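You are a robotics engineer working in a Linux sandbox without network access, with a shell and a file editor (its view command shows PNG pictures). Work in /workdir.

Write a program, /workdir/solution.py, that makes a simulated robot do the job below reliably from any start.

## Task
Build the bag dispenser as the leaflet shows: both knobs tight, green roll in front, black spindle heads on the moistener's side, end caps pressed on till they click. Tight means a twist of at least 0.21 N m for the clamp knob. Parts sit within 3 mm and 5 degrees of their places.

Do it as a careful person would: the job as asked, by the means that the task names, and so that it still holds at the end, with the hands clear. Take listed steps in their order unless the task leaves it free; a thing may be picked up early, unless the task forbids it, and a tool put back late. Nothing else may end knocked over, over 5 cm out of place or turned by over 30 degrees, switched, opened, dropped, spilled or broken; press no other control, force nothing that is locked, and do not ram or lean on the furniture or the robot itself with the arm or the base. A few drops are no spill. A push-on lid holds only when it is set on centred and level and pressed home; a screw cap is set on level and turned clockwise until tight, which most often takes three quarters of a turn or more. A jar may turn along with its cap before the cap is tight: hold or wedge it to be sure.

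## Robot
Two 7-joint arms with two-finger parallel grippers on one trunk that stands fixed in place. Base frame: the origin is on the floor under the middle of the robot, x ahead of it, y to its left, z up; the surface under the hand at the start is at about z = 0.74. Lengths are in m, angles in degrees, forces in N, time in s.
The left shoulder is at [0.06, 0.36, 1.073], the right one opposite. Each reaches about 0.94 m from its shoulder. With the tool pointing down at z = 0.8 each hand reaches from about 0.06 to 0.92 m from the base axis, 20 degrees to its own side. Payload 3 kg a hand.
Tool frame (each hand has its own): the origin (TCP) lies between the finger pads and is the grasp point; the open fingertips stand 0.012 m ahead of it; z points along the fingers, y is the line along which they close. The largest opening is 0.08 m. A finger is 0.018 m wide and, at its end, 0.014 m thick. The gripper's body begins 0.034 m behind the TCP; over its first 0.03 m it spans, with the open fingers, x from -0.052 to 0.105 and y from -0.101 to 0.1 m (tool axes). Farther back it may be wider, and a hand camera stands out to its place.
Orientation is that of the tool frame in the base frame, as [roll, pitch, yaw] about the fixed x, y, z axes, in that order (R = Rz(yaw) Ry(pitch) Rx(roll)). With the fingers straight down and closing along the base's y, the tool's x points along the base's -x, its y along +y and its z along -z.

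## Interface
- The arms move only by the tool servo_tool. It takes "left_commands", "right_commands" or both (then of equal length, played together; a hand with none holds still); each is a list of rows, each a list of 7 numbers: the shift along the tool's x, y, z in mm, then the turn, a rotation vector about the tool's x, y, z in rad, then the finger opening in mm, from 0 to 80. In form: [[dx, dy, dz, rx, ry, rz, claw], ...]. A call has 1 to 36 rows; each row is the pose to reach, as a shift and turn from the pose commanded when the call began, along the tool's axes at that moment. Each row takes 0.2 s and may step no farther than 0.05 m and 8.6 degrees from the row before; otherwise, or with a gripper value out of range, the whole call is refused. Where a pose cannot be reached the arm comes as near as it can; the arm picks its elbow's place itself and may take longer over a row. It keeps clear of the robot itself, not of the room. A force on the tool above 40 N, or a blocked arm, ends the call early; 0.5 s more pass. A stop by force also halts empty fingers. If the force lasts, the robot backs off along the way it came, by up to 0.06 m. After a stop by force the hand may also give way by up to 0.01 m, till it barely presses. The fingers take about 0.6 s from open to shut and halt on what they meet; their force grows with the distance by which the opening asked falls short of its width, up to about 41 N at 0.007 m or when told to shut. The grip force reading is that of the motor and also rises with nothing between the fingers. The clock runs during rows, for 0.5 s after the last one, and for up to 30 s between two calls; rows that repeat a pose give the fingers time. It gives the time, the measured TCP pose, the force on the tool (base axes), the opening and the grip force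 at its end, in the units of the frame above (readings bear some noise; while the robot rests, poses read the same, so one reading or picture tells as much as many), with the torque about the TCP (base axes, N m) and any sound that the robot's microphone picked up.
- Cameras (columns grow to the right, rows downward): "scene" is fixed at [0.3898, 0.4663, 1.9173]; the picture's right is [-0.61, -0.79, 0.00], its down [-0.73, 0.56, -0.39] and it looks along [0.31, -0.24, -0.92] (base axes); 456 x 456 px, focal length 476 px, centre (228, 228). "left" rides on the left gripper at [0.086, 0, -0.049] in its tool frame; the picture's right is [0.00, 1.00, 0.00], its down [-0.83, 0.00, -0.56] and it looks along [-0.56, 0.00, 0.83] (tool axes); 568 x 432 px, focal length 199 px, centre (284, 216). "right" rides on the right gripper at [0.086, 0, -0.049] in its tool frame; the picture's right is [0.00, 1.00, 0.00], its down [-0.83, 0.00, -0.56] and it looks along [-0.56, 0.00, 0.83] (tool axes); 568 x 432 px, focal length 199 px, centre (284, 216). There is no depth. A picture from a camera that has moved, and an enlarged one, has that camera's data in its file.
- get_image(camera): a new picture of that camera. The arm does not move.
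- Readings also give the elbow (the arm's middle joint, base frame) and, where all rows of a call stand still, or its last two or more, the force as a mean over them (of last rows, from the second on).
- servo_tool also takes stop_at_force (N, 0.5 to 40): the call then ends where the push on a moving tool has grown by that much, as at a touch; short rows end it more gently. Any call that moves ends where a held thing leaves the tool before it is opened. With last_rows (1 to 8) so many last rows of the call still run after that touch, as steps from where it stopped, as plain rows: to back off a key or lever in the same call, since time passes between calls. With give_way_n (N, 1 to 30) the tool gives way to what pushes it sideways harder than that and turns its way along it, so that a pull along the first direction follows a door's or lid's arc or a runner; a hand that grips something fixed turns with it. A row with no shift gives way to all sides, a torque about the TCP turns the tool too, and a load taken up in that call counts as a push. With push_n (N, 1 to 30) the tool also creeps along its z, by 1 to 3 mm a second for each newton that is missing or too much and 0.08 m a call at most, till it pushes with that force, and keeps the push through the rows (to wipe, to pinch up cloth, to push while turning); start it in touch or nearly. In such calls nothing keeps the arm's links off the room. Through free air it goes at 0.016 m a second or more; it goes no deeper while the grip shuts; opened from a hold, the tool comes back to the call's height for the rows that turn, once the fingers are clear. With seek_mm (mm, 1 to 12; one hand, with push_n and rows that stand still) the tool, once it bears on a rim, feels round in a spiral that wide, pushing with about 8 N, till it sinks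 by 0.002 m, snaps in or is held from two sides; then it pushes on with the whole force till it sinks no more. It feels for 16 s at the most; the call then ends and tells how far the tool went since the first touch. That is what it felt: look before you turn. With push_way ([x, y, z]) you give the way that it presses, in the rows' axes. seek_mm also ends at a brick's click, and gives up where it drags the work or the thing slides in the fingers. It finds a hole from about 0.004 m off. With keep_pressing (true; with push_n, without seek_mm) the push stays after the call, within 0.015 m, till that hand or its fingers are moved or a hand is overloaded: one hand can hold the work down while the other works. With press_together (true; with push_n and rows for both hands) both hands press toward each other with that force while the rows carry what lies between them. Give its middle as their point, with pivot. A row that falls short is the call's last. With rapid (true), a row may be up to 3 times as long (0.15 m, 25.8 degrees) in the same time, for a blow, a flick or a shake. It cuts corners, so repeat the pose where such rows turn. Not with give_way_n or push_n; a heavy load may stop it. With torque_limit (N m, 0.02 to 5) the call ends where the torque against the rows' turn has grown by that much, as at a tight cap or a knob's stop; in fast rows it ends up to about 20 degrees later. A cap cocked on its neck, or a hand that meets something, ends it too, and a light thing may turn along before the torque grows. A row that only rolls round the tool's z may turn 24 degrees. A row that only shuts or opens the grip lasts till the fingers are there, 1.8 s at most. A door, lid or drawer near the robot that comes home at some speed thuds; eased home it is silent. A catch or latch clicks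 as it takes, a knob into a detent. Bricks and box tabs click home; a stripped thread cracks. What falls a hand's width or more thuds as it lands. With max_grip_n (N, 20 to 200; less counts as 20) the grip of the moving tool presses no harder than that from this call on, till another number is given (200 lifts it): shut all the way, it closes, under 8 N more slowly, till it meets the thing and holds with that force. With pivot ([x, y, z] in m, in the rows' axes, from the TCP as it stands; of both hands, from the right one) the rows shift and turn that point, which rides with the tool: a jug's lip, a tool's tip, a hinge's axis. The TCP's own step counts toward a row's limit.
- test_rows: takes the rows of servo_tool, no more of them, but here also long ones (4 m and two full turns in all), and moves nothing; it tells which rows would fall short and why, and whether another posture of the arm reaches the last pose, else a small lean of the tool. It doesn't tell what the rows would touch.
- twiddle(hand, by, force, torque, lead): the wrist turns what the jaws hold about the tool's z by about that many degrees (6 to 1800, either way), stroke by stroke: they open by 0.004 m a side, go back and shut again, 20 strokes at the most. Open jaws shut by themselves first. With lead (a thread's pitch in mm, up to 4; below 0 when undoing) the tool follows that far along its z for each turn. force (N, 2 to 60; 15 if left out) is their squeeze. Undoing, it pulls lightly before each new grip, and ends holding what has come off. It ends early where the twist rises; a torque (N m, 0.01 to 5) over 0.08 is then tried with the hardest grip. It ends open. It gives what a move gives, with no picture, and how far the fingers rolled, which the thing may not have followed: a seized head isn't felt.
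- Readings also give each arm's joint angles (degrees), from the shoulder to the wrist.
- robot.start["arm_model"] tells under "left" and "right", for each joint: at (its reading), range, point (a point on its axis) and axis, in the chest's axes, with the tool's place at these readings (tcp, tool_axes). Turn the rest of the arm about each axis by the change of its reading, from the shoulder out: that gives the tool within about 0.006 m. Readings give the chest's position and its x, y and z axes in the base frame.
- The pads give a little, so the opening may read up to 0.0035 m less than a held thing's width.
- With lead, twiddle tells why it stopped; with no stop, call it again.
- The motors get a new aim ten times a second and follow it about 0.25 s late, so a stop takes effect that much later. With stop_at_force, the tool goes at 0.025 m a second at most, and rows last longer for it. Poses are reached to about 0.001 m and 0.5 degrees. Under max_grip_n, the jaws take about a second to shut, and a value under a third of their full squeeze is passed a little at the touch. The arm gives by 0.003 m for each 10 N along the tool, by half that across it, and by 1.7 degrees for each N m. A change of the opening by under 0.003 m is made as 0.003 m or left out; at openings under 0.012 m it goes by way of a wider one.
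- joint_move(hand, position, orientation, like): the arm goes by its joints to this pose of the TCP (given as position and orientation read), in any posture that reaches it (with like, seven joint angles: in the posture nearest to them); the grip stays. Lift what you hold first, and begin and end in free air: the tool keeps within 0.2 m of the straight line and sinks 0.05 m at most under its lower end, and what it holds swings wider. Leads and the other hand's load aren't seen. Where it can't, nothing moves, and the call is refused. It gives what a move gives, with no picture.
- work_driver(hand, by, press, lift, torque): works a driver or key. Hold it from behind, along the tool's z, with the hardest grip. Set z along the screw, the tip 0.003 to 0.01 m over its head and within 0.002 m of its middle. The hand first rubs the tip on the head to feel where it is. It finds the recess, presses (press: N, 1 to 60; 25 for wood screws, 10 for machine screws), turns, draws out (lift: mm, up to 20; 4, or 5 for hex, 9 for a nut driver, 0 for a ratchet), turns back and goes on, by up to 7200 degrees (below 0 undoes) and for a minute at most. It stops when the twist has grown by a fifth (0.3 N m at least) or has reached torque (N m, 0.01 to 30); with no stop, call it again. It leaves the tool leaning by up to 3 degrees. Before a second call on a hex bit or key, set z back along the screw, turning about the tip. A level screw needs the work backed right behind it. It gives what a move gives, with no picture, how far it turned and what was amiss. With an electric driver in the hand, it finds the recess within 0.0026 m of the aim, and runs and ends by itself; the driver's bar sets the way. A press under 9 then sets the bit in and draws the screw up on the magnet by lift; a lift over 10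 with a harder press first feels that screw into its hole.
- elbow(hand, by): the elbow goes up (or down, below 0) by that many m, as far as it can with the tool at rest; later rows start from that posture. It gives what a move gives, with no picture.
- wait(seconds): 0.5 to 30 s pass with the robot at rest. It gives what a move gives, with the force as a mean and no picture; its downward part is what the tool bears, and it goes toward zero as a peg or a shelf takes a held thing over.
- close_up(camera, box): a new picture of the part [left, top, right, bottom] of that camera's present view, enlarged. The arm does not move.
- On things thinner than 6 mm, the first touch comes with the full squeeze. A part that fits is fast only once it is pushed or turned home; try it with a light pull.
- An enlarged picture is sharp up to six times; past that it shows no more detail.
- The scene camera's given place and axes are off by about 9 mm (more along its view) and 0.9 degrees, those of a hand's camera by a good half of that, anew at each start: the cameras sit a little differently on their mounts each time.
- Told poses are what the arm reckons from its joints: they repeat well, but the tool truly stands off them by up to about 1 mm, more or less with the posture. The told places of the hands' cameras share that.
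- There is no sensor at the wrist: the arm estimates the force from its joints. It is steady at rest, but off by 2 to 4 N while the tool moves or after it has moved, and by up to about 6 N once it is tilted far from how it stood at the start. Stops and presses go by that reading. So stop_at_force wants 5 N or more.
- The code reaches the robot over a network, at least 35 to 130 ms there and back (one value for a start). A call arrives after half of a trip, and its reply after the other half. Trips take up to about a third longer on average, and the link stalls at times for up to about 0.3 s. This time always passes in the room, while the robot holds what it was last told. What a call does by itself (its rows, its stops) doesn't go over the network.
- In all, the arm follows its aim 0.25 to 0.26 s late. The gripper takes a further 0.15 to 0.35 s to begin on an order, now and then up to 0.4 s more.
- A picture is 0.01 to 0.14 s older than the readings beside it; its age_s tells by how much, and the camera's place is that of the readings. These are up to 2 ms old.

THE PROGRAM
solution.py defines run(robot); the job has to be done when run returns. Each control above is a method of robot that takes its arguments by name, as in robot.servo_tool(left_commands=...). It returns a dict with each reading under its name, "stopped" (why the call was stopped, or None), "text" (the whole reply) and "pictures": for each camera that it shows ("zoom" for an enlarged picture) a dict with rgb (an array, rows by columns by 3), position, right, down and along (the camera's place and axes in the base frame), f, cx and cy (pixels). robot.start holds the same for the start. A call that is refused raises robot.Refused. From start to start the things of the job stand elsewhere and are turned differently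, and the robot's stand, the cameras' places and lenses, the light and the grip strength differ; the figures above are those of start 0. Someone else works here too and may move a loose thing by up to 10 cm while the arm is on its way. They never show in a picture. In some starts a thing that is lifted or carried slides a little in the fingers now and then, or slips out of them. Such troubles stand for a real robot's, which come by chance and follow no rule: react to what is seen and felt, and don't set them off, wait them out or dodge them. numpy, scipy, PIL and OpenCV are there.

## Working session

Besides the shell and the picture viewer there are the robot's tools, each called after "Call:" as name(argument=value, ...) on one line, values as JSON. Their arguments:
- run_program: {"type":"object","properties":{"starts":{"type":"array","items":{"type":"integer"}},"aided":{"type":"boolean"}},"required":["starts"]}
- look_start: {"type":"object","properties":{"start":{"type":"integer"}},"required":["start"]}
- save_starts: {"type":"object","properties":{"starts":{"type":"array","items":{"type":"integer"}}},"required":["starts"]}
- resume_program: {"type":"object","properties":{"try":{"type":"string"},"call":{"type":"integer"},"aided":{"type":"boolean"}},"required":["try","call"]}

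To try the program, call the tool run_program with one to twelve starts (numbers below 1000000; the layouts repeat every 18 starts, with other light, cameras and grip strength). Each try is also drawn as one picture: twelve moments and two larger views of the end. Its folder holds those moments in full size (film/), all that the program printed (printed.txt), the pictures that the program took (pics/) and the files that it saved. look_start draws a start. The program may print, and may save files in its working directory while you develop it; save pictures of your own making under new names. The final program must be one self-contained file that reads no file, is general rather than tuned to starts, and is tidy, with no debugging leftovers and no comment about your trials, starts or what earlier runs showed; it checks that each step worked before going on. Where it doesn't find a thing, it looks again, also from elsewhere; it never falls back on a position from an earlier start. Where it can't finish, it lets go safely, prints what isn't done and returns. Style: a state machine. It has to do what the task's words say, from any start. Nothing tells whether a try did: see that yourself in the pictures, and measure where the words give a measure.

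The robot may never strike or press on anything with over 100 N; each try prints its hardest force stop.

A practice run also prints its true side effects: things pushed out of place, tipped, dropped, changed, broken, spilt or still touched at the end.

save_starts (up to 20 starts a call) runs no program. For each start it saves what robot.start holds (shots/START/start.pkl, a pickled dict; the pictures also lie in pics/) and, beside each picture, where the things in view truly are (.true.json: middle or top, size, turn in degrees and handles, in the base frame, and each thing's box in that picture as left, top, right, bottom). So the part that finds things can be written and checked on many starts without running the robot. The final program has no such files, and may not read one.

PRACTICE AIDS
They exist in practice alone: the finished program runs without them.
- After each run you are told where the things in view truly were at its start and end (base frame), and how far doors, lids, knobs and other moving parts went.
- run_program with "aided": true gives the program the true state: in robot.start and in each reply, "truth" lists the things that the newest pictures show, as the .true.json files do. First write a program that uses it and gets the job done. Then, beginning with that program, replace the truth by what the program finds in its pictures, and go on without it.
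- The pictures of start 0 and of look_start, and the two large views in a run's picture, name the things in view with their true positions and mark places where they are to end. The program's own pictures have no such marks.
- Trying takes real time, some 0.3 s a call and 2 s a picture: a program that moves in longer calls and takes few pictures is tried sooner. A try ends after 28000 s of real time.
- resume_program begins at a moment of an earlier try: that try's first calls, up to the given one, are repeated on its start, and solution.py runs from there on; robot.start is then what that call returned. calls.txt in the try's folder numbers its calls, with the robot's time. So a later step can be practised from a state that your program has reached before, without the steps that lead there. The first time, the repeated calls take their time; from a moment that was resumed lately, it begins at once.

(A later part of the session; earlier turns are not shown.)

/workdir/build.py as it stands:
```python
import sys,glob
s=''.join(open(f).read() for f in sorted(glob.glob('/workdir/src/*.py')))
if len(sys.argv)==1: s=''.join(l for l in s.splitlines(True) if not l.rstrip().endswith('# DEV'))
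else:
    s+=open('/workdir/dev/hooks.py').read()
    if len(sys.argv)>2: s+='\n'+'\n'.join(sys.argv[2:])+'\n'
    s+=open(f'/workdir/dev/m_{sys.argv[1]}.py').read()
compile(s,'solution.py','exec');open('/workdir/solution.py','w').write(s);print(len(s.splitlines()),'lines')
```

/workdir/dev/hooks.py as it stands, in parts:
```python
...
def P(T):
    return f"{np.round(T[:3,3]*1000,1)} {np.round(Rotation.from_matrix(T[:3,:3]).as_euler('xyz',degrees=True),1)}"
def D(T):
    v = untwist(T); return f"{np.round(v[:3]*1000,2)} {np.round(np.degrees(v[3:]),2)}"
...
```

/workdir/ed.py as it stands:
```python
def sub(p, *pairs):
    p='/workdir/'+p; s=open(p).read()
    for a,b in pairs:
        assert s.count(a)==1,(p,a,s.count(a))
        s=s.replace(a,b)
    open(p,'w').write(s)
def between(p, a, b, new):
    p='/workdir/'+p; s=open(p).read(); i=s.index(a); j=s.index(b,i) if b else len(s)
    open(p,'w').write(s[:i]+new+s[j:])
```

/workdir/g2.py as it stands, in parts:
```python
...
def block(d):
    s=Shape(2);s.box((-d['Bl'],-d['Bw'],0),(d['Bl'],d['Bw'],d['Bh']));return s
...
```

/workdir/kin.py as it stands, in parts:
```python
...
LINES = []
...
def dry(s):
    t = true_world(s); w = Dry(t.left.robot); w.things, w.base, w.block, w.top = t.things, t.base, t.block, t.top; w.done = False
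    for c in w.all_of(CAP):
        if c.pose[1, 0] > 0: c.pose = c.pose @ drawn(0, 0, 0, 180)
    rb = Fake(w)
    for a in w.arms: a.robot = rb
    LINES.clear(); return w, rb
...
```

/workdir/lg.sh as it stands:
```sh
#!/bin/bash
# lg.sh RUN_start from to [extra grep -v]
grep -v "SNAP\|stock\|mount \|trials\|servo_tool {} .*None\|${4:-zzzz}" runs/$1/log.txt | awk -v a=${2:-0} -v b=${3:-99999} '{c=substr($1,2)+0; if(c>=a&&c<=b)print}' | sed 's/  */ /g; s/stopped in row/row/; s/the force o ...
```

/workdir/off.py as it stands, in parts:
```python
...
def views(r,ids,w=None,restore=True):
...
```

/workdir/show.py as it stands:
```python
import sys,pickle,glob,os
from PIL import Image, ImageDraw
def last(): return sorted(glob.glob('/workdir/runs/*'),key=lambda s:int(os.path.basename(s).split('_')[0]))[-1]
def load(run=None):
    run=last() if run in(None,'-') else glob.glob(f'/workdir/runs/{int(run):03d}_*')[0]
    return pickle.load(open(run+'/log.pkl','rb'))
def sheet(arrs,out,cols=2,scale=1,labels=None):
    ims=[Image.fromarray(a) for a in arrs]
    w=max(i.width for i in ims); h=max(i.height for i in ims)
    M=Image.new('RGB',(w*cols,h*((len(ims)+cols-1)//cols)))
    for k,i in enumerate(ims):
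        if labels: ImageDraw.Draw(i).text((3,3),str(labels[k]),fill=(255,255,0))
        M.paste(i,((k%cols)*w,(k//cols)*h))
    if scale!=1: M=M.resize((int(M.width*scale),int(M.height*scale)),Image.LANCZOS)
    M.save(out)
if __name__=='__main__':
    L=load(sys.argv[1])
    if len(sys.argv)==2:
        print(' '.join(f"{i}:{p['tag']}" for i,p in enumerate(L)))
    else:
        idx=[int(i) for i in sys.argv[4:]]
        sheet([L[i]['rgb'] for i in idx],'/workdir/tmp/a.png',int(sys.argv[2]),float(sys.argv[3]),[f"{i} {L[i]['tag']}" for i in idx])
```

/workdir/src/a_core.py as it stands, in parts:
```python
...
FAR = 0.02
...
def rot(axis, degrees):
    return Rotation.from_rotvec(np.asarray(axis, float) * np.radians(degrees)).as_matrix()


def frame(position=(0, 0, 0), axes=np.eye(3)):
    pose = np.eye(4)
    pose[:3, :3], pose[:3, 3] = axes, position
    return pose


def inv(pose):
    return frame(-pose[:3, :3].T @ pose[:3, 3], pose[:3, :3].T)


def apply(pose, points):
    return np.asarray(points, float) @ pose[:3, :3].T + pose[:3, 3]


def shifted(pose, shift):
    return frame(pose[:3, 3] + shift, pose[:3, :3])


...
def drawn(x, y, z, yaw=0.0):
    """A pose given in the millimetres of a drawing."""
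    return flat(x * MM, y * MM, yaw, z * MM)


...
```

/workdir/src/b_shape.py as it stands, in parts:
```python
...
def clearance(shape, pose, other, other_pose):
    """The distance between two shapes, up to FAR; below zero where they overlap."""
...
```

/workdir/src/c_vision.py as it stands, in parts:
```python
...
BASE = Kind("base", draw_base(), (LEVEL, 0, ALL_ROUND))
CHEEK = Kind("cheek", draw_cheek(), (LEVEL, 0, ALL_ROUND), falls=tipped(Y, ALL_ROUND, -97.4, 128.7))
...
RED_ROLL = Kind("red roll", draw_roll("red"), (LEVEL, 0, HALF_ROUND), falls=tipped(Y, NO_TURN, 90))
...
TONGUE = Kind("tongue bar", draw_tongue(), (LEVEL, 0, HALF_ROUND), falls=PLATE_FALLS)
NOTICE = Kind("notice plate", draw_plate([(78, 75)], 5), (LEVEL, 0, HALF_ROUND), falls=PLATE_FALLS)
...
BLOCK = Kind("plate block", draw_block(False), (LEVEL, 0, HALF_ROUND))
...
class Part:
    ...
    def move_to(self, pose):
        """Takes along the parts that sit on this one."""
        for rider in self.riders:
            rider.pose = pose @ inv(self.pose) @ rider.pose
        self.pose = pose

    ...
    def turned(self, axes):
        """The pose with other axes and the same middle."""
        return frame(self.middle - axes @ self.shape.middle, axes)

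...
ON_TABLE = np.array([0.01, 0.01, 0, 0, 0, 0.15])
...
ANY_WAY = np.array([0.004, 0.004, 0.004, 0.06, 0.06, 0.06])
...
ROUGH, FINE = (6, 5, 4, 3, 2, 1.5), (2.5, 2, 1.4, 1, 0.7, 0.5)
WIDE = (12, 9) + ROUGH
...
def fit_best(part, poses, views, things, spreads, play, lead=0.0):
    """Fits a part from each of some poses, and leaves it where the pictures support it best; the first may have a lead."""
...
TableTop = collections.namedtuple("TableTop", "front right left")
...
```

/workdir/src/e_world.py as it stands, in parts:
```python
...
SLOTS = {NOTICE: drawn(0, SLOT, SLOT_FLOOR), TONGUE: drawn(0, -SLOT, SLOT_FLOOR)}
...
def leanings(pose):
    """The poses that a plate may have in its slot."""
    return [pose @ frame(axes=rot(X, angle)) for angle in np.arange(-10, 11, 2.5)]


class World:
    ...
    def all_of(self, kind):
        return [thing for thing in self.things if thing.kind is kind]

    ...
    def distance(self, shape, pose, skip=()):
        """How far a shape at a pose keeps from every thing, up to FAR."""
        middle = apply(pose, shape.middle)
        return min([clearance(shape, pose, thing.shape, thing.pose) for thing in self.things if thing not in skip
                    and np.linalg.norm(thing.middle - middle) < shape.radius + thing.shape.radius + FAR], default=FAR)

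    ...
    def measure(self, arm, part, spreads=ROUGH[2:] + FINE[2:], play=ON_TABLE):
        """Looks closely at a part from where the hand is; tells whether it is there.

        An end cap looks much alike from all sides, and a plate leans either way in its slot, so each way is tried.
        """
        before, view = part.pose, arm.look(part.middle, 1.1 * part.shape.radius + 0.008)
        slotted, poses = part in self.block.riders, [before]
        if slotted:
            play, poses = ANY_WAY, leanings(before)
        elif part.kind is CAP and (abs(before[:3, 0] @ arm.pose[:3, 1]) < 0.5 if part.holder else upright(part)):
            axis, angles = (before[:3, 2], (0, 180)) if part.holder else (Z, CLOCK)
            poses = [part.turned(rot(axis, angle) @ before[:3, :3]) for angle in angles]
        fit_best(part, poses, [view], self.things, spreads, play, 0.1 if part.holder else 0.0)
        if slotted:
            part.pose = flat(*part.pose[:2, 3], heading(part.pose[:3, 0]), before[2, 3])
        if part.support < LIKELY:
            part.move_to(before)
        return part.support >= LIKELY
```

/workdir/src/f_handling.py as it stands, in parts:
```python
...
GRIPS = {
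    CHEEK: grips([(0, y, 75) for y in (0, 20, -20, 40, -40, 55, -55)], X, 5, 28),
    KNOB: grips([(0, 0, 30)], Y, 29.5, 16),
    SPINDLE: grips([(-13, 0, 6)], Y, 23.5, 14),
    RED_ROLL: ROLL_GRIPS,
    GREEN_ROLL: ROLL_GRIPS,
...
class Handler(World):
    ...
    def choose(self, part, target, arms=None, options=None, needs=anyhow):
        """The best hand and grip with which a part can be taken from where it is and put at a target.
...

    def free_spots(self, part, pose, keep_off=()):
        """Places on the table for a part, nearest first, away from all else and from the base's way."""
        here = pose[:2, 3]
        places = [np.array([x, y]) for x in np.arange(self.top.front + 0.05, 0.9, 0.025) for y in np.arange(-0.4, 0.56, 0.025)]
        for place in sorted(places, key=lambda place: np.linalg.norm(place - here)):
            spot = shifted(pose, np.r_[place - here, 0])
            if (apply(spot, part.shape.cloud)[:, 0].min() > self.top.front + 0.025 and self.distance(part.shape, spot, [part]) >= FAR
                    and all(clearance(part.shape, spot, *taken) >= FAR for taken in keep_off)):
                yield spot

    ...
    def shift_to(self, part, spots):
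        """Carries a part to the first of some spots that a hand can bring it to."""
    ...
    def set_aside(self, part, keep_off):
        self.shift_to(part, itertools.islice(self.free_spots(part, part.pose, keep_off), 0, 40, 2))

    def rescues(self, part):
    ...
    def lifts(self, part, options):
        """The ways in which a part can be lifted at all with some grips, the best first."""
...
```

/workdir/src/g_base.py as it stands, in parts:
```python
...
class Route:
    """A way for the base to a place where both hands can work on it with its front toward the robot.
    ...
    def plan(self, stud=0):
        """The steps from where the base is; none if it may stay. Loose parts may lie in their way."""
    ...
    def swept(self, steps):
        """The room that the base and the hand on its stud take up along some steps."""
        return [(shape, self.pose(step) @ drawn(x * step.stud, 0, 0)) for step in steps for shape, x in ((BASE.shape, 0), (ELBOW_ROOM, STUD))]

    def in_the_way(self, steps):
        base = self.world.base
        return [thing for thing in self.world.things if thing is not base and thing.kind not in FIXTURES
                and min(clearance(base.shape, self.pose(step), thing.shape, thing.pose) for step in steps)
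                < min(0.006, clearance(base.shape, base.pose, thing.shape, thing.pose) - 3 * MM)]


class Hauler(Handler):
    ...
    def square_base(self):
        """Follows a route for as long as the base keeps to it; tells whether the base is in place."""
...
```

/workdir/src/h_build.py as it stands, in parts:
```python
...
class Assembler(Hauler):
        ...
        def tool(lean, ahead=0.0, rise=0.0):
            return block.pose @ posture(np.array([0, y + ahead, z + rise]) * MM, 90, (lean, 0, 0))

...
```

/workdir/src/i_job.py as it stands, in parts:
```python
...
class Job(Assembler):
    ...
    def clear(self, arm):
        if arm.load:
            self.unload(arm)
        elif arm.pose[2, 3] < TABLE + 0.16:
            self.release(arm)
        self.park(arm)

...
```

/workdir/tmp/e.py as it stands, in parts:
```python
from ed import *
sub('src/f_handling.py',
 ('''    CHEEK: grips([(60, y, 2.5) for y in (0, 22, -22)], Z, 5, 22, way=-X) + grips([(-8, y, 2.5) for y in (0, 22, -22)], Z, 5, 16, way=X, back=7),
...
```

View /workdir/tmp/a.png

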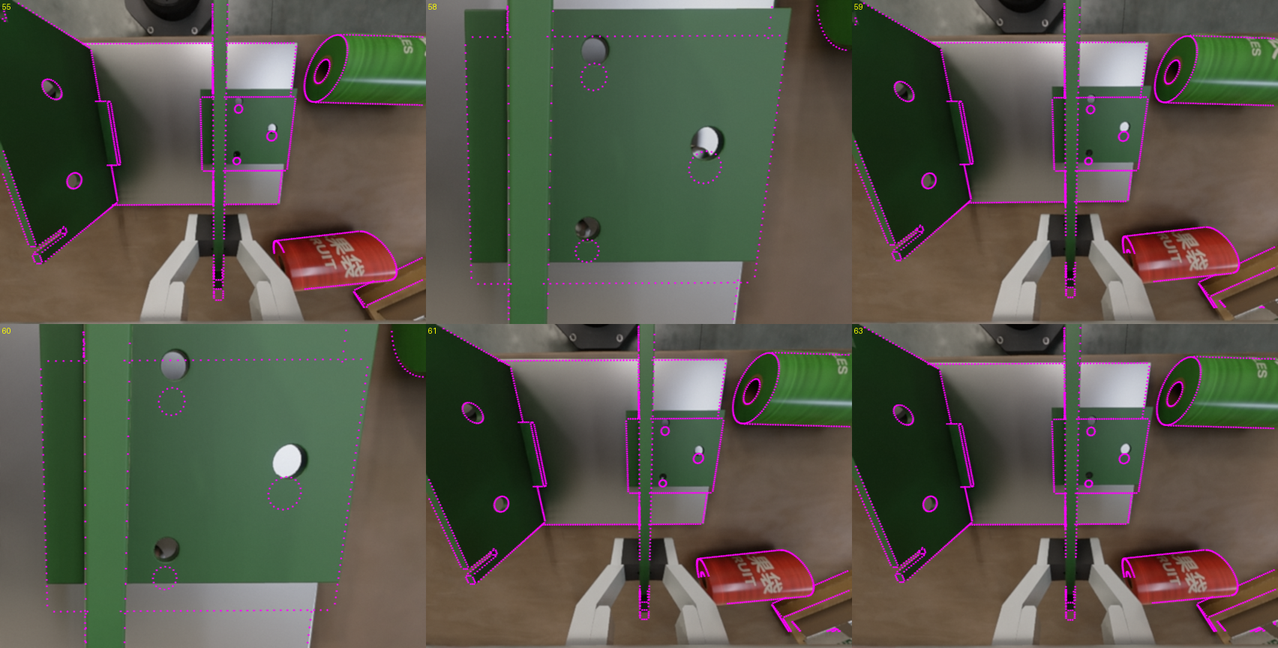

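```bash
cd /workdir && sed -n '/^def fit(/,/^class Overview/p' src/c_vision.py; grep -n "^ROUGH\|^WIDE\|^FINE\|^ON_TABLE\|^AS_SEEN\|^ASTRAY\|^TUMBLED\|^ANY_WAY\|IN_HAND" src/*.py
```

```text
def fit(parts, views, things, spreads=FINE, play=ON_TABLE, arms=()):
    """Moves the parts, and the camera mounts of the arms given, until drawn and pictured edges agree."""
    members = [(k, member) for k, part in enumerate(parts) for member in (part, *part.riders)]
    things = list(dict.fromkeys([member for _, member in members] + list(things)))
    plays = np.concatenate([IN_HAND if part.holder else play for part in parts] + [MOUNT_PLAY] * len(arms))
    moved, owners, hits = np.zeros(len(plays)), np.zeros(0), np.zeros(0)
    for spread in spreads:
        handles = [part.holder.pose if part.holder else frame(part.middle) for part in parts]
        blocks = []
        for view, (number, (k, member)) in itertools.product(views, enumerate(members)):
            readings = edge_readings(view, member, things, spread)
            if readings:
                rows = np.zeros((len(readings[0]), len(parts) + len(arms), 6))
                rows[:, k] = leverage(handles[k], *readings[:2])
                if view.arm in arms:
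                    rows[:, len(parts) + arms.index(view.arm)] = -leverage(view.camera, *readings[:2])
                blocks.append((rows.reshape(len(rows), -1) * plays, *readings[2:], np.full(len(rows), number)))
        if not blocks:
            break
        rows, offsets, strength, widths, owners = map(np.concatenate, zip(*blocks))
        step = np.zeros(len(plays))
        for _ in range(6):
            misses = 2 * (offsets - rows @ step) / widths
            weights = 0.4 * strength / (1 + misses ** 2) ** 2 / np.maximum(widths, 1.4) ** 2
            step = np.linalg.solve((rows.T * weights) @ rows + np.eye(len(step)), rows.T @ (weights * offsets) - moved)
        moved += step
        hits = (np.abs(misses) < 1.6) * np.minimum(strength / 0.3, 1)
        twists = [twist(values) for values in (step * plays).reshape(-1, 6)]
        for part, handle, change in zip(parts, handles, twists):
            part.move_to(handle @ change @ inv(handle) @ part.pose)
        for arm, change in zip(arms, twists[len(parts):]):
            arm.mount = arm.mount @ change
    for number, (_, member) in enumerate(members):
        own = owners == number
        member.support = hits[own].sum() / (own.sum() + 10) * painted(member, views, things)
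    for part in parts:
        part.support = max(member.support for member in (part, *part.riders))


def fit_best(part, poses, views, things, spreads, play, lead=0.0):
    """Fits a part from each of some poses, and leaves it where the pictures support it best; the first may have a lead."""
    trials = []
    for pose in poses:
        part.move_to(pose)
        fit([part], views, things, spreads, play)
        trials.append((part.support, part.pose))
    part.support, pose = max(trials, key=lambda trial: trial[0] + lead * (trial is trials[0]))
    part.move_to(pose)
    if len(trials) > 1: log('   trials', part.kind.name, np.array([t[0] for t in trials]))  # DEV


def painted(part, views, things):
    """The share of a part's visible body that has the right colour.

    Of a plate only the top counts, as its sides mirror the table. What shines has another colour, which counts in part.
    """
    shape, others, found = part.shape, [thing for thing in things if thing is not part], []
    for solid, view in itertools.product(shape.solids, views):
        if solid.colour:
            points = solid.top(part.pose[2, :3]) if solid.colour == "plain" else solid.cloud()
            points = 0.7 * points + 0.3 * points.mean(0)
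            pixels, _, seen = view.shows(apply(part.pose, points), others)
            rays = apply(inv(part.pose), view.camera[:3, 3]) - points
            for cover in shape.solids:
                if cover is not solid and (cover.colour != solid.colour or cover.colour == "plain"):
                    seen &= ~cover.cuts(points, rays, -0.2 * MM)
            alike = solid.colour in PLAIN and len(PLAIN & set(shape.colours)) > 1
            sheen, share = SHEENS.get(solid.colour, (solid.colour, 0))
            found.extend(np.maximum(pick(view.masks["plain" if alike else solid.colour], pixels[seen]), share * pick(view.masks[sheen], pixels[seen])))
    return np.mean(found) if found else 0.0


# ---------------------------------------------------------------- finding by colour

TableTop = collections.namedtuple("TableTop", "front right left")


def footprints(things):
    """For each cell of the table, the distance to the nearest of the things."""
    free = np.ones(np.ceil(np.diff(AREA, axis=0)[0] / CELL).astype(int) + (60, 0), np.uint8)
    for thing in things:
        for solid in thing.shape.solids:
            cells = np.round((apply(thing.pose, solid.cloud())[:, :2] - AREA[0]) / CELL).astype(np.int32)
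            cv2.fillConvexPoly(free, cv2.convexHull(cells[:, ::-1].copy()), 0)
    return cv2.distanceTransform(free, cv2.DIST_L2, 5) * CELL


class Overview:
src/c_vision.py:180:ON_TABLE = np.array([0.01, 0.01, 0, 0, 0, 0.15])
src/c_vision.py:181:IN_HAND = np.array([0.003, 0.002, 0.003, 0.015, 0.1, 0.015])
src/c_vision.py:182:AS_SEEN = np.array([0.002, 0.002, 0.001, 0.004, 0.004, 0.015])
src/c_vision.py:183:ASTRAY = np.array([0.002, 0.002, 0.003, 0.01, 0.01, 0.015])
src/c_vision.py:184:ANY_WAY = np.array([0.004, 0.004, 0.004, 0.06, 0.06, 0.06])
src/c_vision.py:185:TUMBLED = np.array([0.01, 0.01, 0.008, 0.15, 0.15, 0.15])
src/c_vision.py:187:ROUGH, FINE = (6, 5, 4, 3, 2, 1.5), (2.5, 2, 1.4, 1, 0.7, 0.5)
src/c_vision.py:188:WIDE = (12, 9) + ROUGH
src/c_vision.py:236:    plays = np.concatenate([IN_HAND if part.holder else play for part in parts] + [MOUNT_PLAY] * len(arms))
```

```bash
cd /workdir && cat > e2.py <<'EOF'
from off import *
import time
for ids in ([53],[54,55],[58,59]):
    w,vs=views('68.160',ids)
    p=[t for t in w.things if t.holder][0];p0=p.pose;tool=w.left.pose
    print(ids,'in hand',D(inv(tool)@p0))
    for name,poses,sp in [('as is',[p0],ROUGH[1:]+FINE[2:]),('wide',[p0],WIDE+FINE[2:])]+[(f'turn{a}',[tool@frame(axes=rot(Y,a))@inv(tool)@p0],ROUGH[1:]+FINE[2:]) for a in (-12,-6,6,12)]+[(f'y{a}',[p0@drawn(0,a,0)],ROUGH[1:]+FINE[2:]) for a in (-8,8)]:
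        t=time.time();fit_best(p,poses,vs,w.things,sp,ON_TABLE);print('  ',name,round(p.support,2),D(inv(p0)@p.pose),round(time.time()-t,2))
EOF
python3 e2.py; sed -n '/^def edge_readings/,/^def fit(/p' src/c_vision.py
```

```text
[53] in hand [22.23  0.21 88.7 ] [115.28 115.35  22.14]
   as is 0.62 [ 0.1  -0.05  0.12] [ 0.79 -0.08  0.05] 0.12
   wide 0.9 [0.04 6.79 0.39] [ 3.78 -0.04  0.05] 0.13
   turn-12 0.51 [ 0.2  -6.08 -3.71] [-4.93 -0.13  0.07] 0.1
   turn-6 0.53 [ 0.19 -5.93 -2.95] [-3.99 -0.13  0.08] 0.1
   turn6 0.89 [0.04 6.78 0.42] [ 4.15 -0.04  0.05] 0.09
   turn12 0.89 [0.04 6.77 0.41] [ 4.5  -0.05  0.06] 0.09
   y-8 0.58 [ 0.16 -6.08  0.24] [ 1.52 -0.11  0.08] 0.09
   y8 0.85 [ 0.01  7.01 -0.41] [ 0.51 -0.01 -0.03] 0.09
[54, 55] in hand [22.61  0.18 88.34] [116.28 116.25  20.64]
   as is 0.58 [ 0.01  6.44 -0.18] [ 2.82 -0.    0.02] 0.21
   wide 0.58 [ 0.01  6.44 -0.18] [ 2.82 -0.    0.02] 0.23
   turn-12 0.39 [ 0.03 -3.75 -1.11] [-2.69  0.01  0.  ] 0.17
   turn-6 0.45 [-0.02 -0.1  -0.03] [ 0.12  0.03 -0.03] 0.11
   turn6 0.58 [ 0.01  6.42 -0.16] [3.12 0.   0.02] 0.11
   turn12 0.32 [ 0.38 14.45 12.72] [12.3  -0.31  0.02] 0.09
   y-8 0.42 [ 0.02 -6.45 -0.28] [1.12 0.01 0.03] 0.11
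   y8 0.58 [-0.07  6.65 -0.67] [ 0.02  0.07 -0.07] 0.1
[58, 59] in hand [22.15  0.13 88.62] [117.67 117.5   18.55]
   as is 0.68 [0.09 8.51 1.43] [ 3.76 -0.05 -0.03] 0.13
   wide 0.68 [0.08 8.52 1.42] [ 3.75 -0.05 -0.03] 0.14
   turn-12 0.4 [ 0.3  -7.24 -3.49] [-5.52 -0.17 -0.03] 0.12
   turn-6 0.43 [ 0.14 -3.7  -2.88] [-3.07 -0.05 -0.03] 0.12
   turn6 0.65 [0.09 8.49 1.74] [ 4.57 -0.07 -0.01] 0.11
   turn12 0.64 [0.11 8.48 2.06] [ 5.33 -0.08  0.  ] 0.1
   y-8 0.45 [ 0.18 -6.06  0.8 ] [ 1.53 -0.11 -0.03] 0.11
   y8 0.69 [0.09 8.72 1.31] [ 1.18 -0.06 -0.11] 0.1
def edge_readings(view, part, things, spread):
    """A part's visible edge points, the pixels per metre by which they move, and where the picture has them."""
    points, tangents, outward = part.shape.seen_from(apply(inv(part.pose), view.camera[:3, 3]))
    points = apply(part.pose, points)
    pixels, local, seen = view.shows(points, things)
    if seen.sum() < 4:
        return None
    into_camera = view.camera[:3, :3].T @ part.pose[:3, :3]
    local, outward = local[seen], outward[seen] @ into_camera.T
    plane = np.cross(local, tangents[seen] @ into_camera.T)
    plane *= np.where((plane * outward).sum(1) < 0, -1, 1)[:, None] / (np.hypot(*plane[:, :2].T)[:, None] + 1e-12)
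    scale = view.focal / local[:, 2]
    spread = np.maximum(spread * MM * scale, 1.0)
    paint = view.mask(part.shape.colours)
    offsets, strength = nearest_edges(view, pixels[seen], plane[:, :2], spread, paint, outward.any(1))
    return points[seen], plane * scale[:, None] @ view.camera[:3, :3].T, offsets, strength, spread


def leverage(handle, points, gradients):
    """How the offsets change with a small twist in the frame of handle."""
    gradients = gradients @ handle[:3, :3]
    return np.c_[gradients, np.cross(apply(inv(handle), points), gradients)]


def fit(parts, views, things, spreads=FINE, play=ON_TABLE, arms=()):
```

```bash
cd /workdir && PYTHONPATH=.:$PYTHONPATH python3 - <<'EOF'
from ed import sub
sub('src/e_world.py',('''        An end cap looks much alike from all sides, and a plate leans either way in its slot, so each way is tried.
''','''        A plate leans either way in its slot, a cheek can swing in the fingers, and an end cap looks much alike
        from all sides, so each way is tried.
'''),('''            play, poses = ANY_WAY, leanings(before)
''','''            play, poses = ANY_WAY, leanings(before)
        elif part.kind is CHEEK and part.holder:
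            poses = [arm.pose @ frame(axes=rot(Y, angle)) @ inv(arm.pose) @ before for angle in (0, 6, -6)]
'''))
EOF
cat dev/hooks.py | head -90; cat > e3.py <<'EOF'
from off import *
import time
w,vs=views('68.161',[12])
for t in w.things: print(t.kind.name,P(t.pose))
w.top=TableTop(.552,-.5,.65);w.base=w.all_of(BASE)[0];w.block=w.all_of(BLOCK)[0];w.block.riders=w.all_of(NOTICE)+w.all_of(TONGUE)
r=Route(w);st=r.plan(0);print(len(st),[b.kind.name for b in r.in_the_way(st)])
p=w.all_of(RED_ROLL)[0]
print('lifts',len(w.lifts(p,GRIPS[p.kind])))
t=time.time()
for k,s in enumerate(itertools.islice(w.free_spots(p,p.pose,r.swept(st)),0,120,2)):
    print(k,P(s),bool(w.choose(p,s)),round(time.time()-t,1))
EOF
python3 e3.py
```

```text
# ================= DEV HOOKS =================
import pickle, os, time as _time
np.set_printoptions(suppress=True, precision=2, linewidth=200)
DEV = dict(world=None, n=0, calls=0, t=0)
KINDS = {k.name: k for k in list(globals().values()) if isinstance(k, Kind) and k not in (FULL_BLOCK, FULL_REST)}
def P(T):
    return f"{np.round(T[:3,3]*1000,1)} {np.round(Rotation.from_matrix(T[:3,:3]).as_euler('xyz',degrees=True),1)}"
def D(T):
    v = untwist(T); return f"{np.round(v[:3]*1000,2)} {np.round(np.degrees(v[3:]),2)}"
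def log(*a): print(f"[{DEV['calls']} {DEV['t']:.0f}s v{DEV['n']}]", *a, flush=True)
_look = Arm.look
def look(self, *a, **k):
    v = _look(self, *a, **k); DEV['calls'] += 1
    os.makedirs('v', exist_ok=True); w = DEV['world']
    pickle.dump(dict(rgb=v.rgb, f=v.focal, c=v.centre, tool=v.tool, name=self.name, opening=self.opening, mount=self.mount, tone=self.table_tone,
                     things=[(t.kind.name, t.pose, t.holder and t.holder.name) for t in w.things] if w else []), open(f"v/{DEV['n']:03d}.pkl", 'wb'))
    v.id = DEV['n']; DEV['n'] += 1
    return v
Arm.look = look
_call = Arm.call
def call(self, control, **k):
    r = _call(self, control, **k); DEV['calls'] += 1; DEV['t'] = r['time_s']
    opts = {a: b for a, b in k.items() if 'commands' not in a}
    if r['stopped'] or r.get('heard') or opts or DEV.get('verbose'):
        log('   ', self.name, control, opts, P(self.pose), 'F', self.force, 'M', self.torque, 'w', round(self.opening*1000,1), r[self.name+'_finger_force'], '|', r['stopped'], {a: b for a, b in r.items() if a not in DEV['keys'] and 'joints allow' not in a and 'stopped in' not in a and 'mean force' not in a})
    return r
Arm.call = call
_winit = World.__init__
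def winit(self, robot):
    _winit(self, robot); DEV['world'] = self; DEV['keys'] = set(robot.start) | {'truth'}
World.__init__ = winit
def report(w):
    for t in w.things: log('    stock', t.kind.name, np.round(t.middle*1000,1), P(t.pose), round(t.support,2))
    for a in w.arms: log('    mount', a.name, D(inv(MOUNT) @ a.mount))
def snap(w, tag):
    """state for resume_program, keyed by the number of calls made so far"""
    idx = {id(t): k for k, t in enumerate(w.things)}
    st = dict(top=tuple(w.top), things=[(t.kind.name, t.kind is FULL_BLOCK, t.pose, t.holder and t.holder.name, [idx[id(r)] for r in t.riders]) for t in w.things],
              arms=[(a.mount, a.table_tone, a.claw, a.width, a.pose, a.opening) for a in w.arms], calls=DEV['calls'], extra=dict(fast=[k for k, t in enumerate(w.things) if t.fast], home=w.block_home))
    os.makedirs('s', exist_ok=True); pickle.dump(st, open(f"s/{DEV['calls']}.pkl", 'wb')); log('SNAP', tag)
def restore(w, path):
    st = pickle.load(open(path, 'rb')); w.top = TableTop(*st.get('top', (0.552,-.5,.65))); DEV['calls'] = st['calls']
    w.things = [Part(BLOCK if n == 'plate block' else KINDS[n], p) for n, full, p, h, r in st['things']]
    for t, (n, full, p, h, r) in zip(w.things, st['things']):
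        t.riders = [w.things[k] for k in r]
        if h: t.holder = getattr(w, h); t.holder.load = t
    for a, v in zip(w.arms, st['arms']): a.mount, a.table_tone, a.claw, a.width, a.pose, a.opening = v
    w.base = w.all_of(BASE)[0]
    w.block = w.all_of(BLOCK)[0]
    w.block_home = st['extra']['home']
    for k in st['extra']['fast']: w.things[k].fast = True
_ainit = Arm.__init__
def ainit(self, robot, name):
    if name + '_position' not in robot.start:
        robot.start.update({h + k: v for h in HANDS for k, v in (('_position', [0,0,0]), ('_orientation', [0,0,0]), ('_gripper_width', 0.0), ('_contact_force', [0,0,0]), ('_torque', [0,0,0]), ('_joint angles', [0]*7))})
    _ainit(self, robot, name)
Arm.__init__ = ainit
_measure = World.measure
def measure(self, arm, part, *a, **k):
    b = part.pose; ok = _measure(self, arm, part, *a, **k)
    log('   measure', arm.name, part.kind.name, 'held' if part.holder else '', round(part.support, 2), D(inv(b) @ part.pose))
    return ok
World.measure = measure
import builtins
_out = open('log.txt', 'w') if __name__ != '__main__' and 'TOP' not in globals() and not os.path.exists('/workdir/tmp/offline.%d' % os.getpid()) and os.getcwd() != '/workdir' else None
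def log(*a):
    line = ' '.join(map(str, (f"[{DEV['calls']} {DEV['t']:.0f}s v{DEV['n']}]", *a)))
    print(line, file=_out, flush=True)
base [722.5  26.1 740. ] [  0.   0. -12.]
leaflet [ 972.9 -145.4  742. ] [ 0.  30.   7.3]
cheek [ 825.6 -212.8  740. ] [ 0.   0.  21.6]
cheek [777.  525.5 740. ] [ 0.   0.  84.5]
red roll [639.4 242.6 765.8] [ 0.   0.  51.9]
green roll [634.7 374.9 765.8] [ 0.   0.  86.2]
moistener [ 867.5 -368.   740. ] [ 0.  0. -0.]
knob [ 607.4 -197.6  740. ] [ 0.  0. -0.]
knob [ 713.8 -135.5  740. ] [0. 0. 0.]
end cap [724.9 474.4 751.5] [ 0.   0.  95.4]
end cap [780.8 438.3 751.5] [ 0.   0.  -9.1]
plate block [919.9 443.5 740. ] [   0.     0.  -105.5]
notice plate [946.9 436.  748. ] [   0.     0.  -105.5]
tongue bar [892.9 451.  748. ] [   0.     0.  -105.5]
spindle rest [ 674.3 -319.9  740. ] [ 0.   0.  98.5]
spindle [ 655.6 -398.5  766. ] [ 0.   0.  98.5]
spindle [ 715.  -389.6  766. ] [ 0.   0.  98.5]
30 ['red roll']
lifts 44
```

```bash
cd /workdir && grep -n "^FAR\|FAR =" src/*.py; sed -n '/^class Part/,$p' src/b_shape.py | head -70; cat >> e3.py <<'EOF'
for a in (0,45,90,-45):
    pose=p.turned(rot(Z,a)@p.pose[:3,:3]);t=time.time()
    sp=list(w.free_spots(p,pose,r.swept(st)));print(a,len(sp),[(P(s),bool(w.choose(p,s))) for s in sp[:4]],time.time()-t)
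EOF
python3 e3.py | tail -4
```

```text
src/a_core.py:23:FAR = 0.02
0 0 [] 0.564993143081665
45 12 [('[852.  275.  765.8] [ 0.   0.  96.9]', True), ('[877.  250.  765.8] [ 0.   0.  96.9]', True), ('[877.  225.  765.8] [ 0.   0.  96.9]', True), ('[877.  275.  765.8] [ 0.   0.  96.9]', True)] 2.987356662750244
90 0 [] 0.6543798446655273
-45 0 [] 0.633089542388916
```

```bash
cd /workdir && PYTHONPATH=.:$PYTHONPATH python3 - <<'EOF'
from ed import sub
sub('src/f_handling.py',('''    def free_spots(self, part, pose, keep_off=()):''','''    def free_spots(self, part, pose, keep_off=(), margin=FAR):'''),
('''self.distance(part.shape, spot, [part]) >= FAR
                    and all(clearance(part.shape, spot, *taken) >= FAR for''','''self.distance(part.shape, spot, [part]) >= margin
                    and all(clearance(part.shape, spot, *taken) >= margin for'''),
('''        self.shift_to(part, itertools.islice(self.free_spots(part, part.pose, keep_off), 0, 40, 2))
''','''        """Moves a part out of the base's way; on a crowded table it is turned, or put closer to other things."""
        poses = [part.turned(rot(Z, angle) @ part.pose[:3, :3]) for angle in (0, 45, -45, 90)]
        spots = [self.free_spots(part, pose, keep_off, margin) for margin in (FAR, FAR / 2) for pose in poses]
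        self.shift_to(part, itertools.chain(*(itertools.islice(some, 0, 40, 2) for some in spots)))
'''))
EOF
python3 build.py full; cat kin.py | head -60; cat kin3.py | head -50
```

```text
2496 lines
# offline kinematic harness: whole job on true layouts, no vision, no physics
from off import *
import time, traceback
QUIET = os.environ.get('V') is None
LINES = []
def log(*a):
    line = ' '.join(map(str, a)); LINES.append(line)
    if not QUIET: print(line, flush=True)
import off
for k, v in dict(log=log, snap=lambda *a: None, report=lambda *a: None).items(): setattr(off, k, v)
class Refused(Exception): pass
class Fake:
    Refused = Refused
    def __init__(self, w): self.w = w; self.t = 0; self.calls = 0; self.warn = collections.Counter(); self.picks = 0; self.held = {}
    def width(self, arm, pose):
        pts = np.stack(np.meshgrid([-6, 0, 6], np.arange(-40, 40.1, .5), [-4, 2, 8, 11]), -1).reshape(-1, 3) * MM
        pts = pts[np.abs(pts[:, 1]) <= arm.opening / 2 + 1e-4]
        ys = [pts[t.shape.distance(apply(inv(t.pose) @ pose, pts)) < 0, 1] for t in self.w.things]
        for t, y in zip(self.w.things, ys):
            if t.kind is CHEEK and len(y): return 0.005
        ys = np.concatenate(ys); return float(np.ptp(ys)) if len(ys) else 0.0
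    def servo_tool(self, **k):
        r = dict(stopped=None, time_s=self.t, text='x'); self.calls += 1
        for a in self.w.arms:
            pose, opening = a.pose, a.opening; rows = k.get(a.name + '_commands')
            if rows:
                assert 1 <= len(rows) <= 36
                prev = a.pose
                for n, row in enumerate(rows):
                    pose = a.pose @ twist(np.r_[np.array(row[:3]) * MM, row[3:6]]); d, an = gap(prev, pose); prev = pose
                    if d > .0501 or an > 8.6: raise Refused(f'step {d} {an}')
                    where = next(f.name for f in traceback.extract_stack()[::-1] if f.name not in ('servo_tool', 'call', 'play', 'move', 'travel', 'visit', 'settle', 'feel', 'set_claw', '<genexpr>')) if n == 0 else where
                    if a.strain(pose) > 1.15: self.warn[f'strain {where}'] += 1
                    if n % 2 == 0 or n == len(rows) - 1:
                        if clearance(a.hand(), pose, a.other.hand(), a.other.pose) < 0.012: self.warn[f'hands {where}'] += 1
                        if where not in ('haul', 'slide_block', 'back_up', 'centre_roll', 'seat', 'put_down', 'set_cap', 'press_cap', 'release', 'grasp'):
                            if self.w.room(a, pose, a.opening, [a.load]) < -1 * MM: self.warn[f'room {where}'] += 1
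                self.t += .2 * len(rows) + .5
                claw = rows[-1][6] * MM
                opening = claw if claw > 0 else a.opening if a.load else self.width(a, pose)
            r.update({a.name + '_position': pose[:3, 3], a.name + '_orientation': Rotation.from_matrix(pose[:3, :3]).as_euler('xyz', degrees=True),
                      a.name + '_gripper_width': opening, a.name + '_contact_force': [0, 0, 0], a.name + '_torque': [0, 0, 0], a.name + '_finger_force': 0, a.name + '_joint angles': [0] * 7})
        return r
class Dry(Job):
    def measure(self, *a, **k): return True
    def sight(self, *a, **k): pass
    def on_survey(self): self.tour(); return State.BASE
    def tighten(self, knob, side):
        arm = self.hand_for(side); self.visit(arm, shifted(self.over_knob(side), 0.03 * Z), 42); arm.move(self.over_knob(side)); knob.pose = self.base.pose @ knob_place(side)
        arm.move(shifted(self.over_knob(side), 0.06 * Z))
    def squeeze(self): return True
    def inspect(self, *a, **k): return np.zeros(3)
    def on_inspect(self): self.done = True; return State.END
Arm.look = lambda *a, **k: None
Arm.call = off._call
def dry(s):
    t = true_world(s); w = Dry(t.left.robot); w.things, w.base, w.block, w.top = t.things, t.base, t.block, t.top; w.done = False
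    for c in w.all_of(CAP):
        if c.pose[1, 0] > 0: c.pose = c.pose @ drawn(0, 0, 0, 180)
    rb = Fake(w)
# offline: a loose part is displaced just before its step; does the step still plan through?
from kin import *
import io, contextlib, warnings
warnings.simplefilter('ignore')
def save(w): return [(t, t.pose, list(t.riders), t.fast) for t in w.things], [(a.pose, a.opening, a.claw) for a in w.arms], w.block_home
def load(w, st):
    for t, p, r, f in st[0]: t.pose, t.riders, t.fast, t.holder, t.doubted = p, list(r), f, None, False
    for a, (p, o, c) in zip(w.arms, st[1]): a.pose, a.opening, a.claw, a.load = p, o, c, None
    w.block_home = st[2]; w.tried.clear()
N = int(os.environ.get('N', 4)); STEP = dict(CHEEKS=[CHEEK], KNOBS=[KNOB], ROLLS=[RED_ROLL, GREEN_ROLL], CAPS=[CAP], PLATES=[BLOCK], MOISTENER=[MOISTENER])
ONLY = os.environ.get('ONLY', ','.join(STEP)).split(',')
tot = collections.Counter()
for s in map(int, sys.argv[1:]):
    w, rb = dry(s); state = State.SURVEY
    while state is not State.INSPECT:
        st = save(w)
        for k in range(N if state.name in STEP and state.name in ONLY else 0):
            rng = np.random.default_rng([s, k, int(os.environ.get('SEED', 0))]); load(w, st)
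            parts = [p for kind in STEP[state.name] for p in w.loose(kind)]; t = parts[k % len(parts)]; p0 = t.pose
            for _ in range(200):
                t.move_to(shifted(t.turned(rot(Z, rng.uniform(-25, 25)) @ p0[:3, :3]), rot(Z, rng.uniform(0, 360))[:, 0] * rng.uniform(.045, .1)))
                if w.distance(t.shape, t.pose, [t, *t.riders]) > .008 and apply(t.pose, t.shape.cloud)[:, 0].min() > .56 and abs(t.middle[1] - .08) < .56: break
                t.move_to(p0)
            where = P(t.pose); LINES.clear(); t0 = time.time(); res = 'OK'; rb.warn.clear()
            try: getattr(w, 'on_' + state.name.lower())()
            except Trouble as e: res = 'FAIL ' + str(e)
            tot[state.name, res[:4]] += 1
            warn = {a: b for a, b in rb.warn.items() if a not in ('room turn_cheek', 'room thread')}
            if res != 'OK' or warn: print(s, k, t.kind.name, ' '.join(where.split()), res, warn, f'{time.time()-t0:.0f}s', flush=True)
        load(w, st); state = getattr(w, 'on_' + state.name.lower())()
print(dict(tot))
```

```bash
cd /workdir && cat > kin4.py <<'EOF'
# offline: base stage with measurement noise and (MOVE=1) a displaced base
from kin import *
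import warnings
warnings.simplefilter('ignore')
N=int(os.environ.get('N',2));tot=collections.Counter();MOVE=int(os.environ.get('MOVE',0))
for s in map(int,sys.argv[1:]):
    for k in range(N):
        w,rb=dry(s);rng=np.random.default_rng([s,k,int(os.environ.get('SEED',0))])
        for t in w.things:
            if t.kind not in SLOTS: t.move_to(shifted(t.turned(rot(Z,rng.normal(0,.4))@t.pose[:3,:3]),np.r_[rng.normal(0,.001,2),0]))
        t=w.base;p0=t.pose
        for _ in range(200*MOVE):
            t.move_to(shifted(t.turned(rot(Z,rng.uniform(-25,25))@p0[:3,:3]),rot(Z,rng.uniform(0,360))[:,0]*rng.uniform(.03,.1)))
            if w.distance(t.shape,t.pose,[t])>.008 and apply(t.pose,t.shape.cloud)[:,0].min()>.56:break
            t.move_to(p0)
        where=P(t.pose);t0=time.time();res='OK';LINES.clear()
        try:
            for n in range(30):
                if w.square_base():break
            else:res='LOOP'
        except Trouble as e:res='FAIL '+str(e)
        tot[res[:4]]+=1
        if res!='OK' or rb.warn:print(s,k,' '.join(where.split()),res,dict(rb.warn),f'{time.time()-t0:.0f}s',[l[:40] for l in LINES if l.startswith('route')],flush=True)
print(dict(tot))
EOF
(N=3 MOVE=1 timeout 560 python3 kin4.py 0 1 2 3 4 5 6 7 8 > tmp/k4a.txt 2>&1 &  N=3 MOVE=1 timeout 560 python3 kin4.py 17 16 15 14 13 12 11 10 9 > tmp/k4b.txt 2>&1; wait); cat tmp/k4a.txt tmp/k4b.txt
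```

```text
3 0 [838.1 112.1 740. ] [ 0. 0. 74.7] FAIL there is no way to turn the base toward the robot {} 0s []
3 2 [820.5 62.8 740. ] [ 0. 0. 70.8] FAIL there is no way to turn the base toward the robot {} 0s []
{'OK': 25, 'FAIL': 2}
14 0 [845. 25.8 740. ] [ 0. 0. 91.8] FAIL there is no way to turn the base toward the robot {} 0s []
{'OK': 26, 'FAIL': 1}
```

```bash
cd /workdir && for d in runs/0[4-6]*; do [ -f $d/log.txt ] && grep -a -B3 "TROUBLE" $d/log.txt | grep -a "measure" | grep -av held | awk -v d=$d '{print d, $0}' | grep -a "\[0. 0. 0.\] \[0. 0. 0.\]"; done | sed 's/\[[0-9]* [0-9]*s v[0-9]*\]//; s/\[0. 0. 0.\]//g' | awk '{$1="";$2="";$3="";$NF="";print}' | sort | uniq -c | sort -rn; grep -a "TROUBLE BASE" runs/0[4-6]*/log.txt | cut -c1-150 | tail -30
```

```text
      8    cheek 
      7    notice plate 
      5    knob 
      4    red roll 
      3    green roll 
      2    end cap 
      1    base 
runs/040_start36/log.txt:[33 91s v11] TROUBLE BASE the left hand did not get there: out of reach
runs/040_start39/log.txt:[25 77s v9] TROUBLE BASE the left hand did not get there: out of reach
runs/040_start39/log.txt:[60 177s v20] TROUBLE BASE the left hand did not get there: out of reach
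runs/040_start39/log.txt:[390 696s v99] TROUBLE BASE the cheek has slipped in the fingers
runs/040_start39/log.txt:[587 973s v144] TROUBLE BASE the cheek has slipped in the fingers
runs/040_start39/log.txt:[618 1057s v154] TROUBLE BASE the cheek has slipped in the fingers
runs/040_start41/log.txt:[25 75s v9] TROUBLE BASE the left hand did not get there: out of reach
runs/040_start41/log.txt:[430 578s v100] TROUBLE BASE the cheek has slipped in the fingers
runs/040_start41/log.txt:[565 772s v133] TROUBLE BASE the cheek has slipped in the fingers
runs/040_start44/log.txt:[28 79s v10] TROUBLE BASE the cheek is not where it was thought to be
runs/040_start44/log.txt:[83 197s v25] TROUBLE BASE the right hand did not get there: out of reach
runs/048_start100/log.txt:[38 89s v12] TROUBLE BASE the red roll is not where it was thought to be
runs/048_start102/log.txt:[43 102s v13] TROUBLE BASE the base is not where it was thought to be
runs/059_start121/log.txt:[85 179s v23] TROUBLE BASE the base is not where it was thought to be
runs/061_start129/log.txt:[94 216s v25] TROUBLE BASE the base is not where it was thought to be
runs/062_start134/log.txt:[47 122s v15] TROUBLE BASE the base is not where it was thought to be
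runs/062_start134/log.txt:[99 234s v30] TROUBLE BASE the base is not where it was thought to be
runs/063_start139/log.txt:[86 184s v23] TROUBLE BASE the base is not where it was thought to be
runs/064_start129/log.txt:[60 140s v17] TROUBLE BASE the base is not where it was thought to be
runs/066_start152/log.txt:[118 246s v29] TROUBLE BASE the base is not where it was thought to be
runs/066_start153/log.txt:[92 191s v25] TROUBLE BASE the base is not where it was thought to be
runs/067_start154/log.txt:[136 273s v35] TROUBLE BASE the base is not where it was thought to be
runs/068_start161/log.txt:[35 100s v12] TROUBLE BASE there is no place to which a hand can bring the red roll
```

```bash
cd /workdir && for d in runs/0[4-6]*; do [ -f $d/log.txt ] && grep -a -B1 "TROUBLE BASE the base" $d/log.txt | grep -av TROUBLE | sed "s|^|$d |" | cut -c1-220; done; W=170 ./lg.sh 048_start102 30 75
```

```text
runs/048_start102 [41 99s v13]    haul 7 (0, 1) left 180 0.0 [ 1.7  1.  -0.3] 0.0 [772.8 203.2 780.6] [-178.9   -0.1 -118.4]
runs/059_start121 [83 176s v23]    haul 5 (1, 0) left 270 0.0 [ 3.2 -0.9 -0.2] 7.5 [637.2 199.6 767.6] [-179.6   -0.3   67.5]
runs/061_start129 [92 214s v25]    haul 6 (1, 0) left 270 0.0 [ 1.5 -1.9  1.1] 7.4 [636.5 147.2 767.6] [-179.9    0.    65.1]
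runs/062_start134 [47 122s v15]    measure left base  0.28 [0. 0. 0.] [0. 0. 0.]
runs/062_start134 --
runs/062_start134 [97 231s v30]    haul 3 (0, 1) right 180 0.0 [ 1.2 -1.3  1.2] 9.6 [ 539.2 -117.3  780. ] [-180.     0.1 -138.4]
runs/063_start139 [84 181s v23]    haul 5 (1, 0) left 90 0.0 [-1.9  1.1 -0.1] 7.3 [599.  221.5 767.9] [ 179.6    0.3 -117.4]
runs/064_start129 [58 137s v17]    haul 3 (0, -1) left 0 0.0 [-0.9 -0.2  2. ] 0.0 [507.8 157.9 778. ] [-179.8   -0.1  165.4]
runs/066_start152 [116 242s v29]    haul 3 (0, 1) left 180 0.0 [-2.3  0.6 -6.9] 7.3 [509.2 -86.  772.1] [ 178.5   -0.2 -144.4]
runs/066_start153 [90 188s v25]    haul 3 (-1, 0) left 90 0.0 [-4.2  1.1 -4.5] 7.4 [597.3  63.1 767.6] [-179.9    0.   122. ]
runs/067_start154 [134 270s v35]    haul 4 (0, -1) left 0 0.0 [-2.   2.9 -3.4] 7.5 [661.4 -34.  767.6] [-180.     0.5   92.8]
[30 79s v11] measure left base 0.78 [-0.97 -0.28 -0. ] [0. 0. -0.05]
[33 86s v11] haul 3 (0, -1) left 180 0.0 [-1.4 -1.1 -8. ] 7.3 [664. -2.1 767.9] [179.9 -0.1 -130.5]
[36 90s v12] measure left base 0.88 [2.07 -0.27 -0. ] [0. 0. -0.43]
[38 92s v13] measure left base 0.78 [0.12 0.25 -0. ] [0. 0. 0.37]
[41 99s v13] left servo_tool {} [772.8 203.2 780.6] [-178.9 -0.1 -118.4] F [1.7 1. -0.3] M [-0.01 0.23 0.01] w 0.0 17.1 | row 12 (left hand): the held thing left the tool
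[41 99s v13] haul 7 (0, 1) left 180 0.0 [1.7 1. -0.3] 0.0 [772.8 203.2 780.6] [-178.9 -0.1 -118.4]
[43 102s v13] TROUBLE BASE the base is not where it was thought to be
[43 102s v13] STATE RECOVER
[46 110s v13] STATE SURVEY
[63 144s v21] STATE BASE
[63 144s v21] route 7 [] [722. 99.8 740. ] [0. 0. -122.]
[65 157s v22] measure left base 0.87 [0.35 0.56 0. ] [0. 0. -0.18]
[68 164s v22] haul 3 (0, 1) left 0 0.0 [-4.3 2.3 -5.3] 7.3 [724. -26.6 767.5] [-179.9 -0.3 73. ]
[71 168s v23] measure left base 0.96 [1.35 0.45 0. ] [0. 0. -0.05]
[74 175s v24] measure left base 0.72 [-0.93 0.61 0. ] [0. 0. -0.02]
```

```bash
cd /workdir; python3 build.py full; timeout 500 python3 kin.py 15 17 2>&1 | tail -3
```

```text
2496 lines
15 OK  18s sim 707 hauls 10 takes 15 {'cheek': 1, 'knob': 1} {'room turn_cheek': 8, 'room thread': 1} set()
17 OK  21s sim 673 hauls 5 takes 16 {'cheek': 1, 'red': 1, 'end': 1} {'room sink': 1, 'room turn_cheek': 8, 'room thread': 1} set()
```

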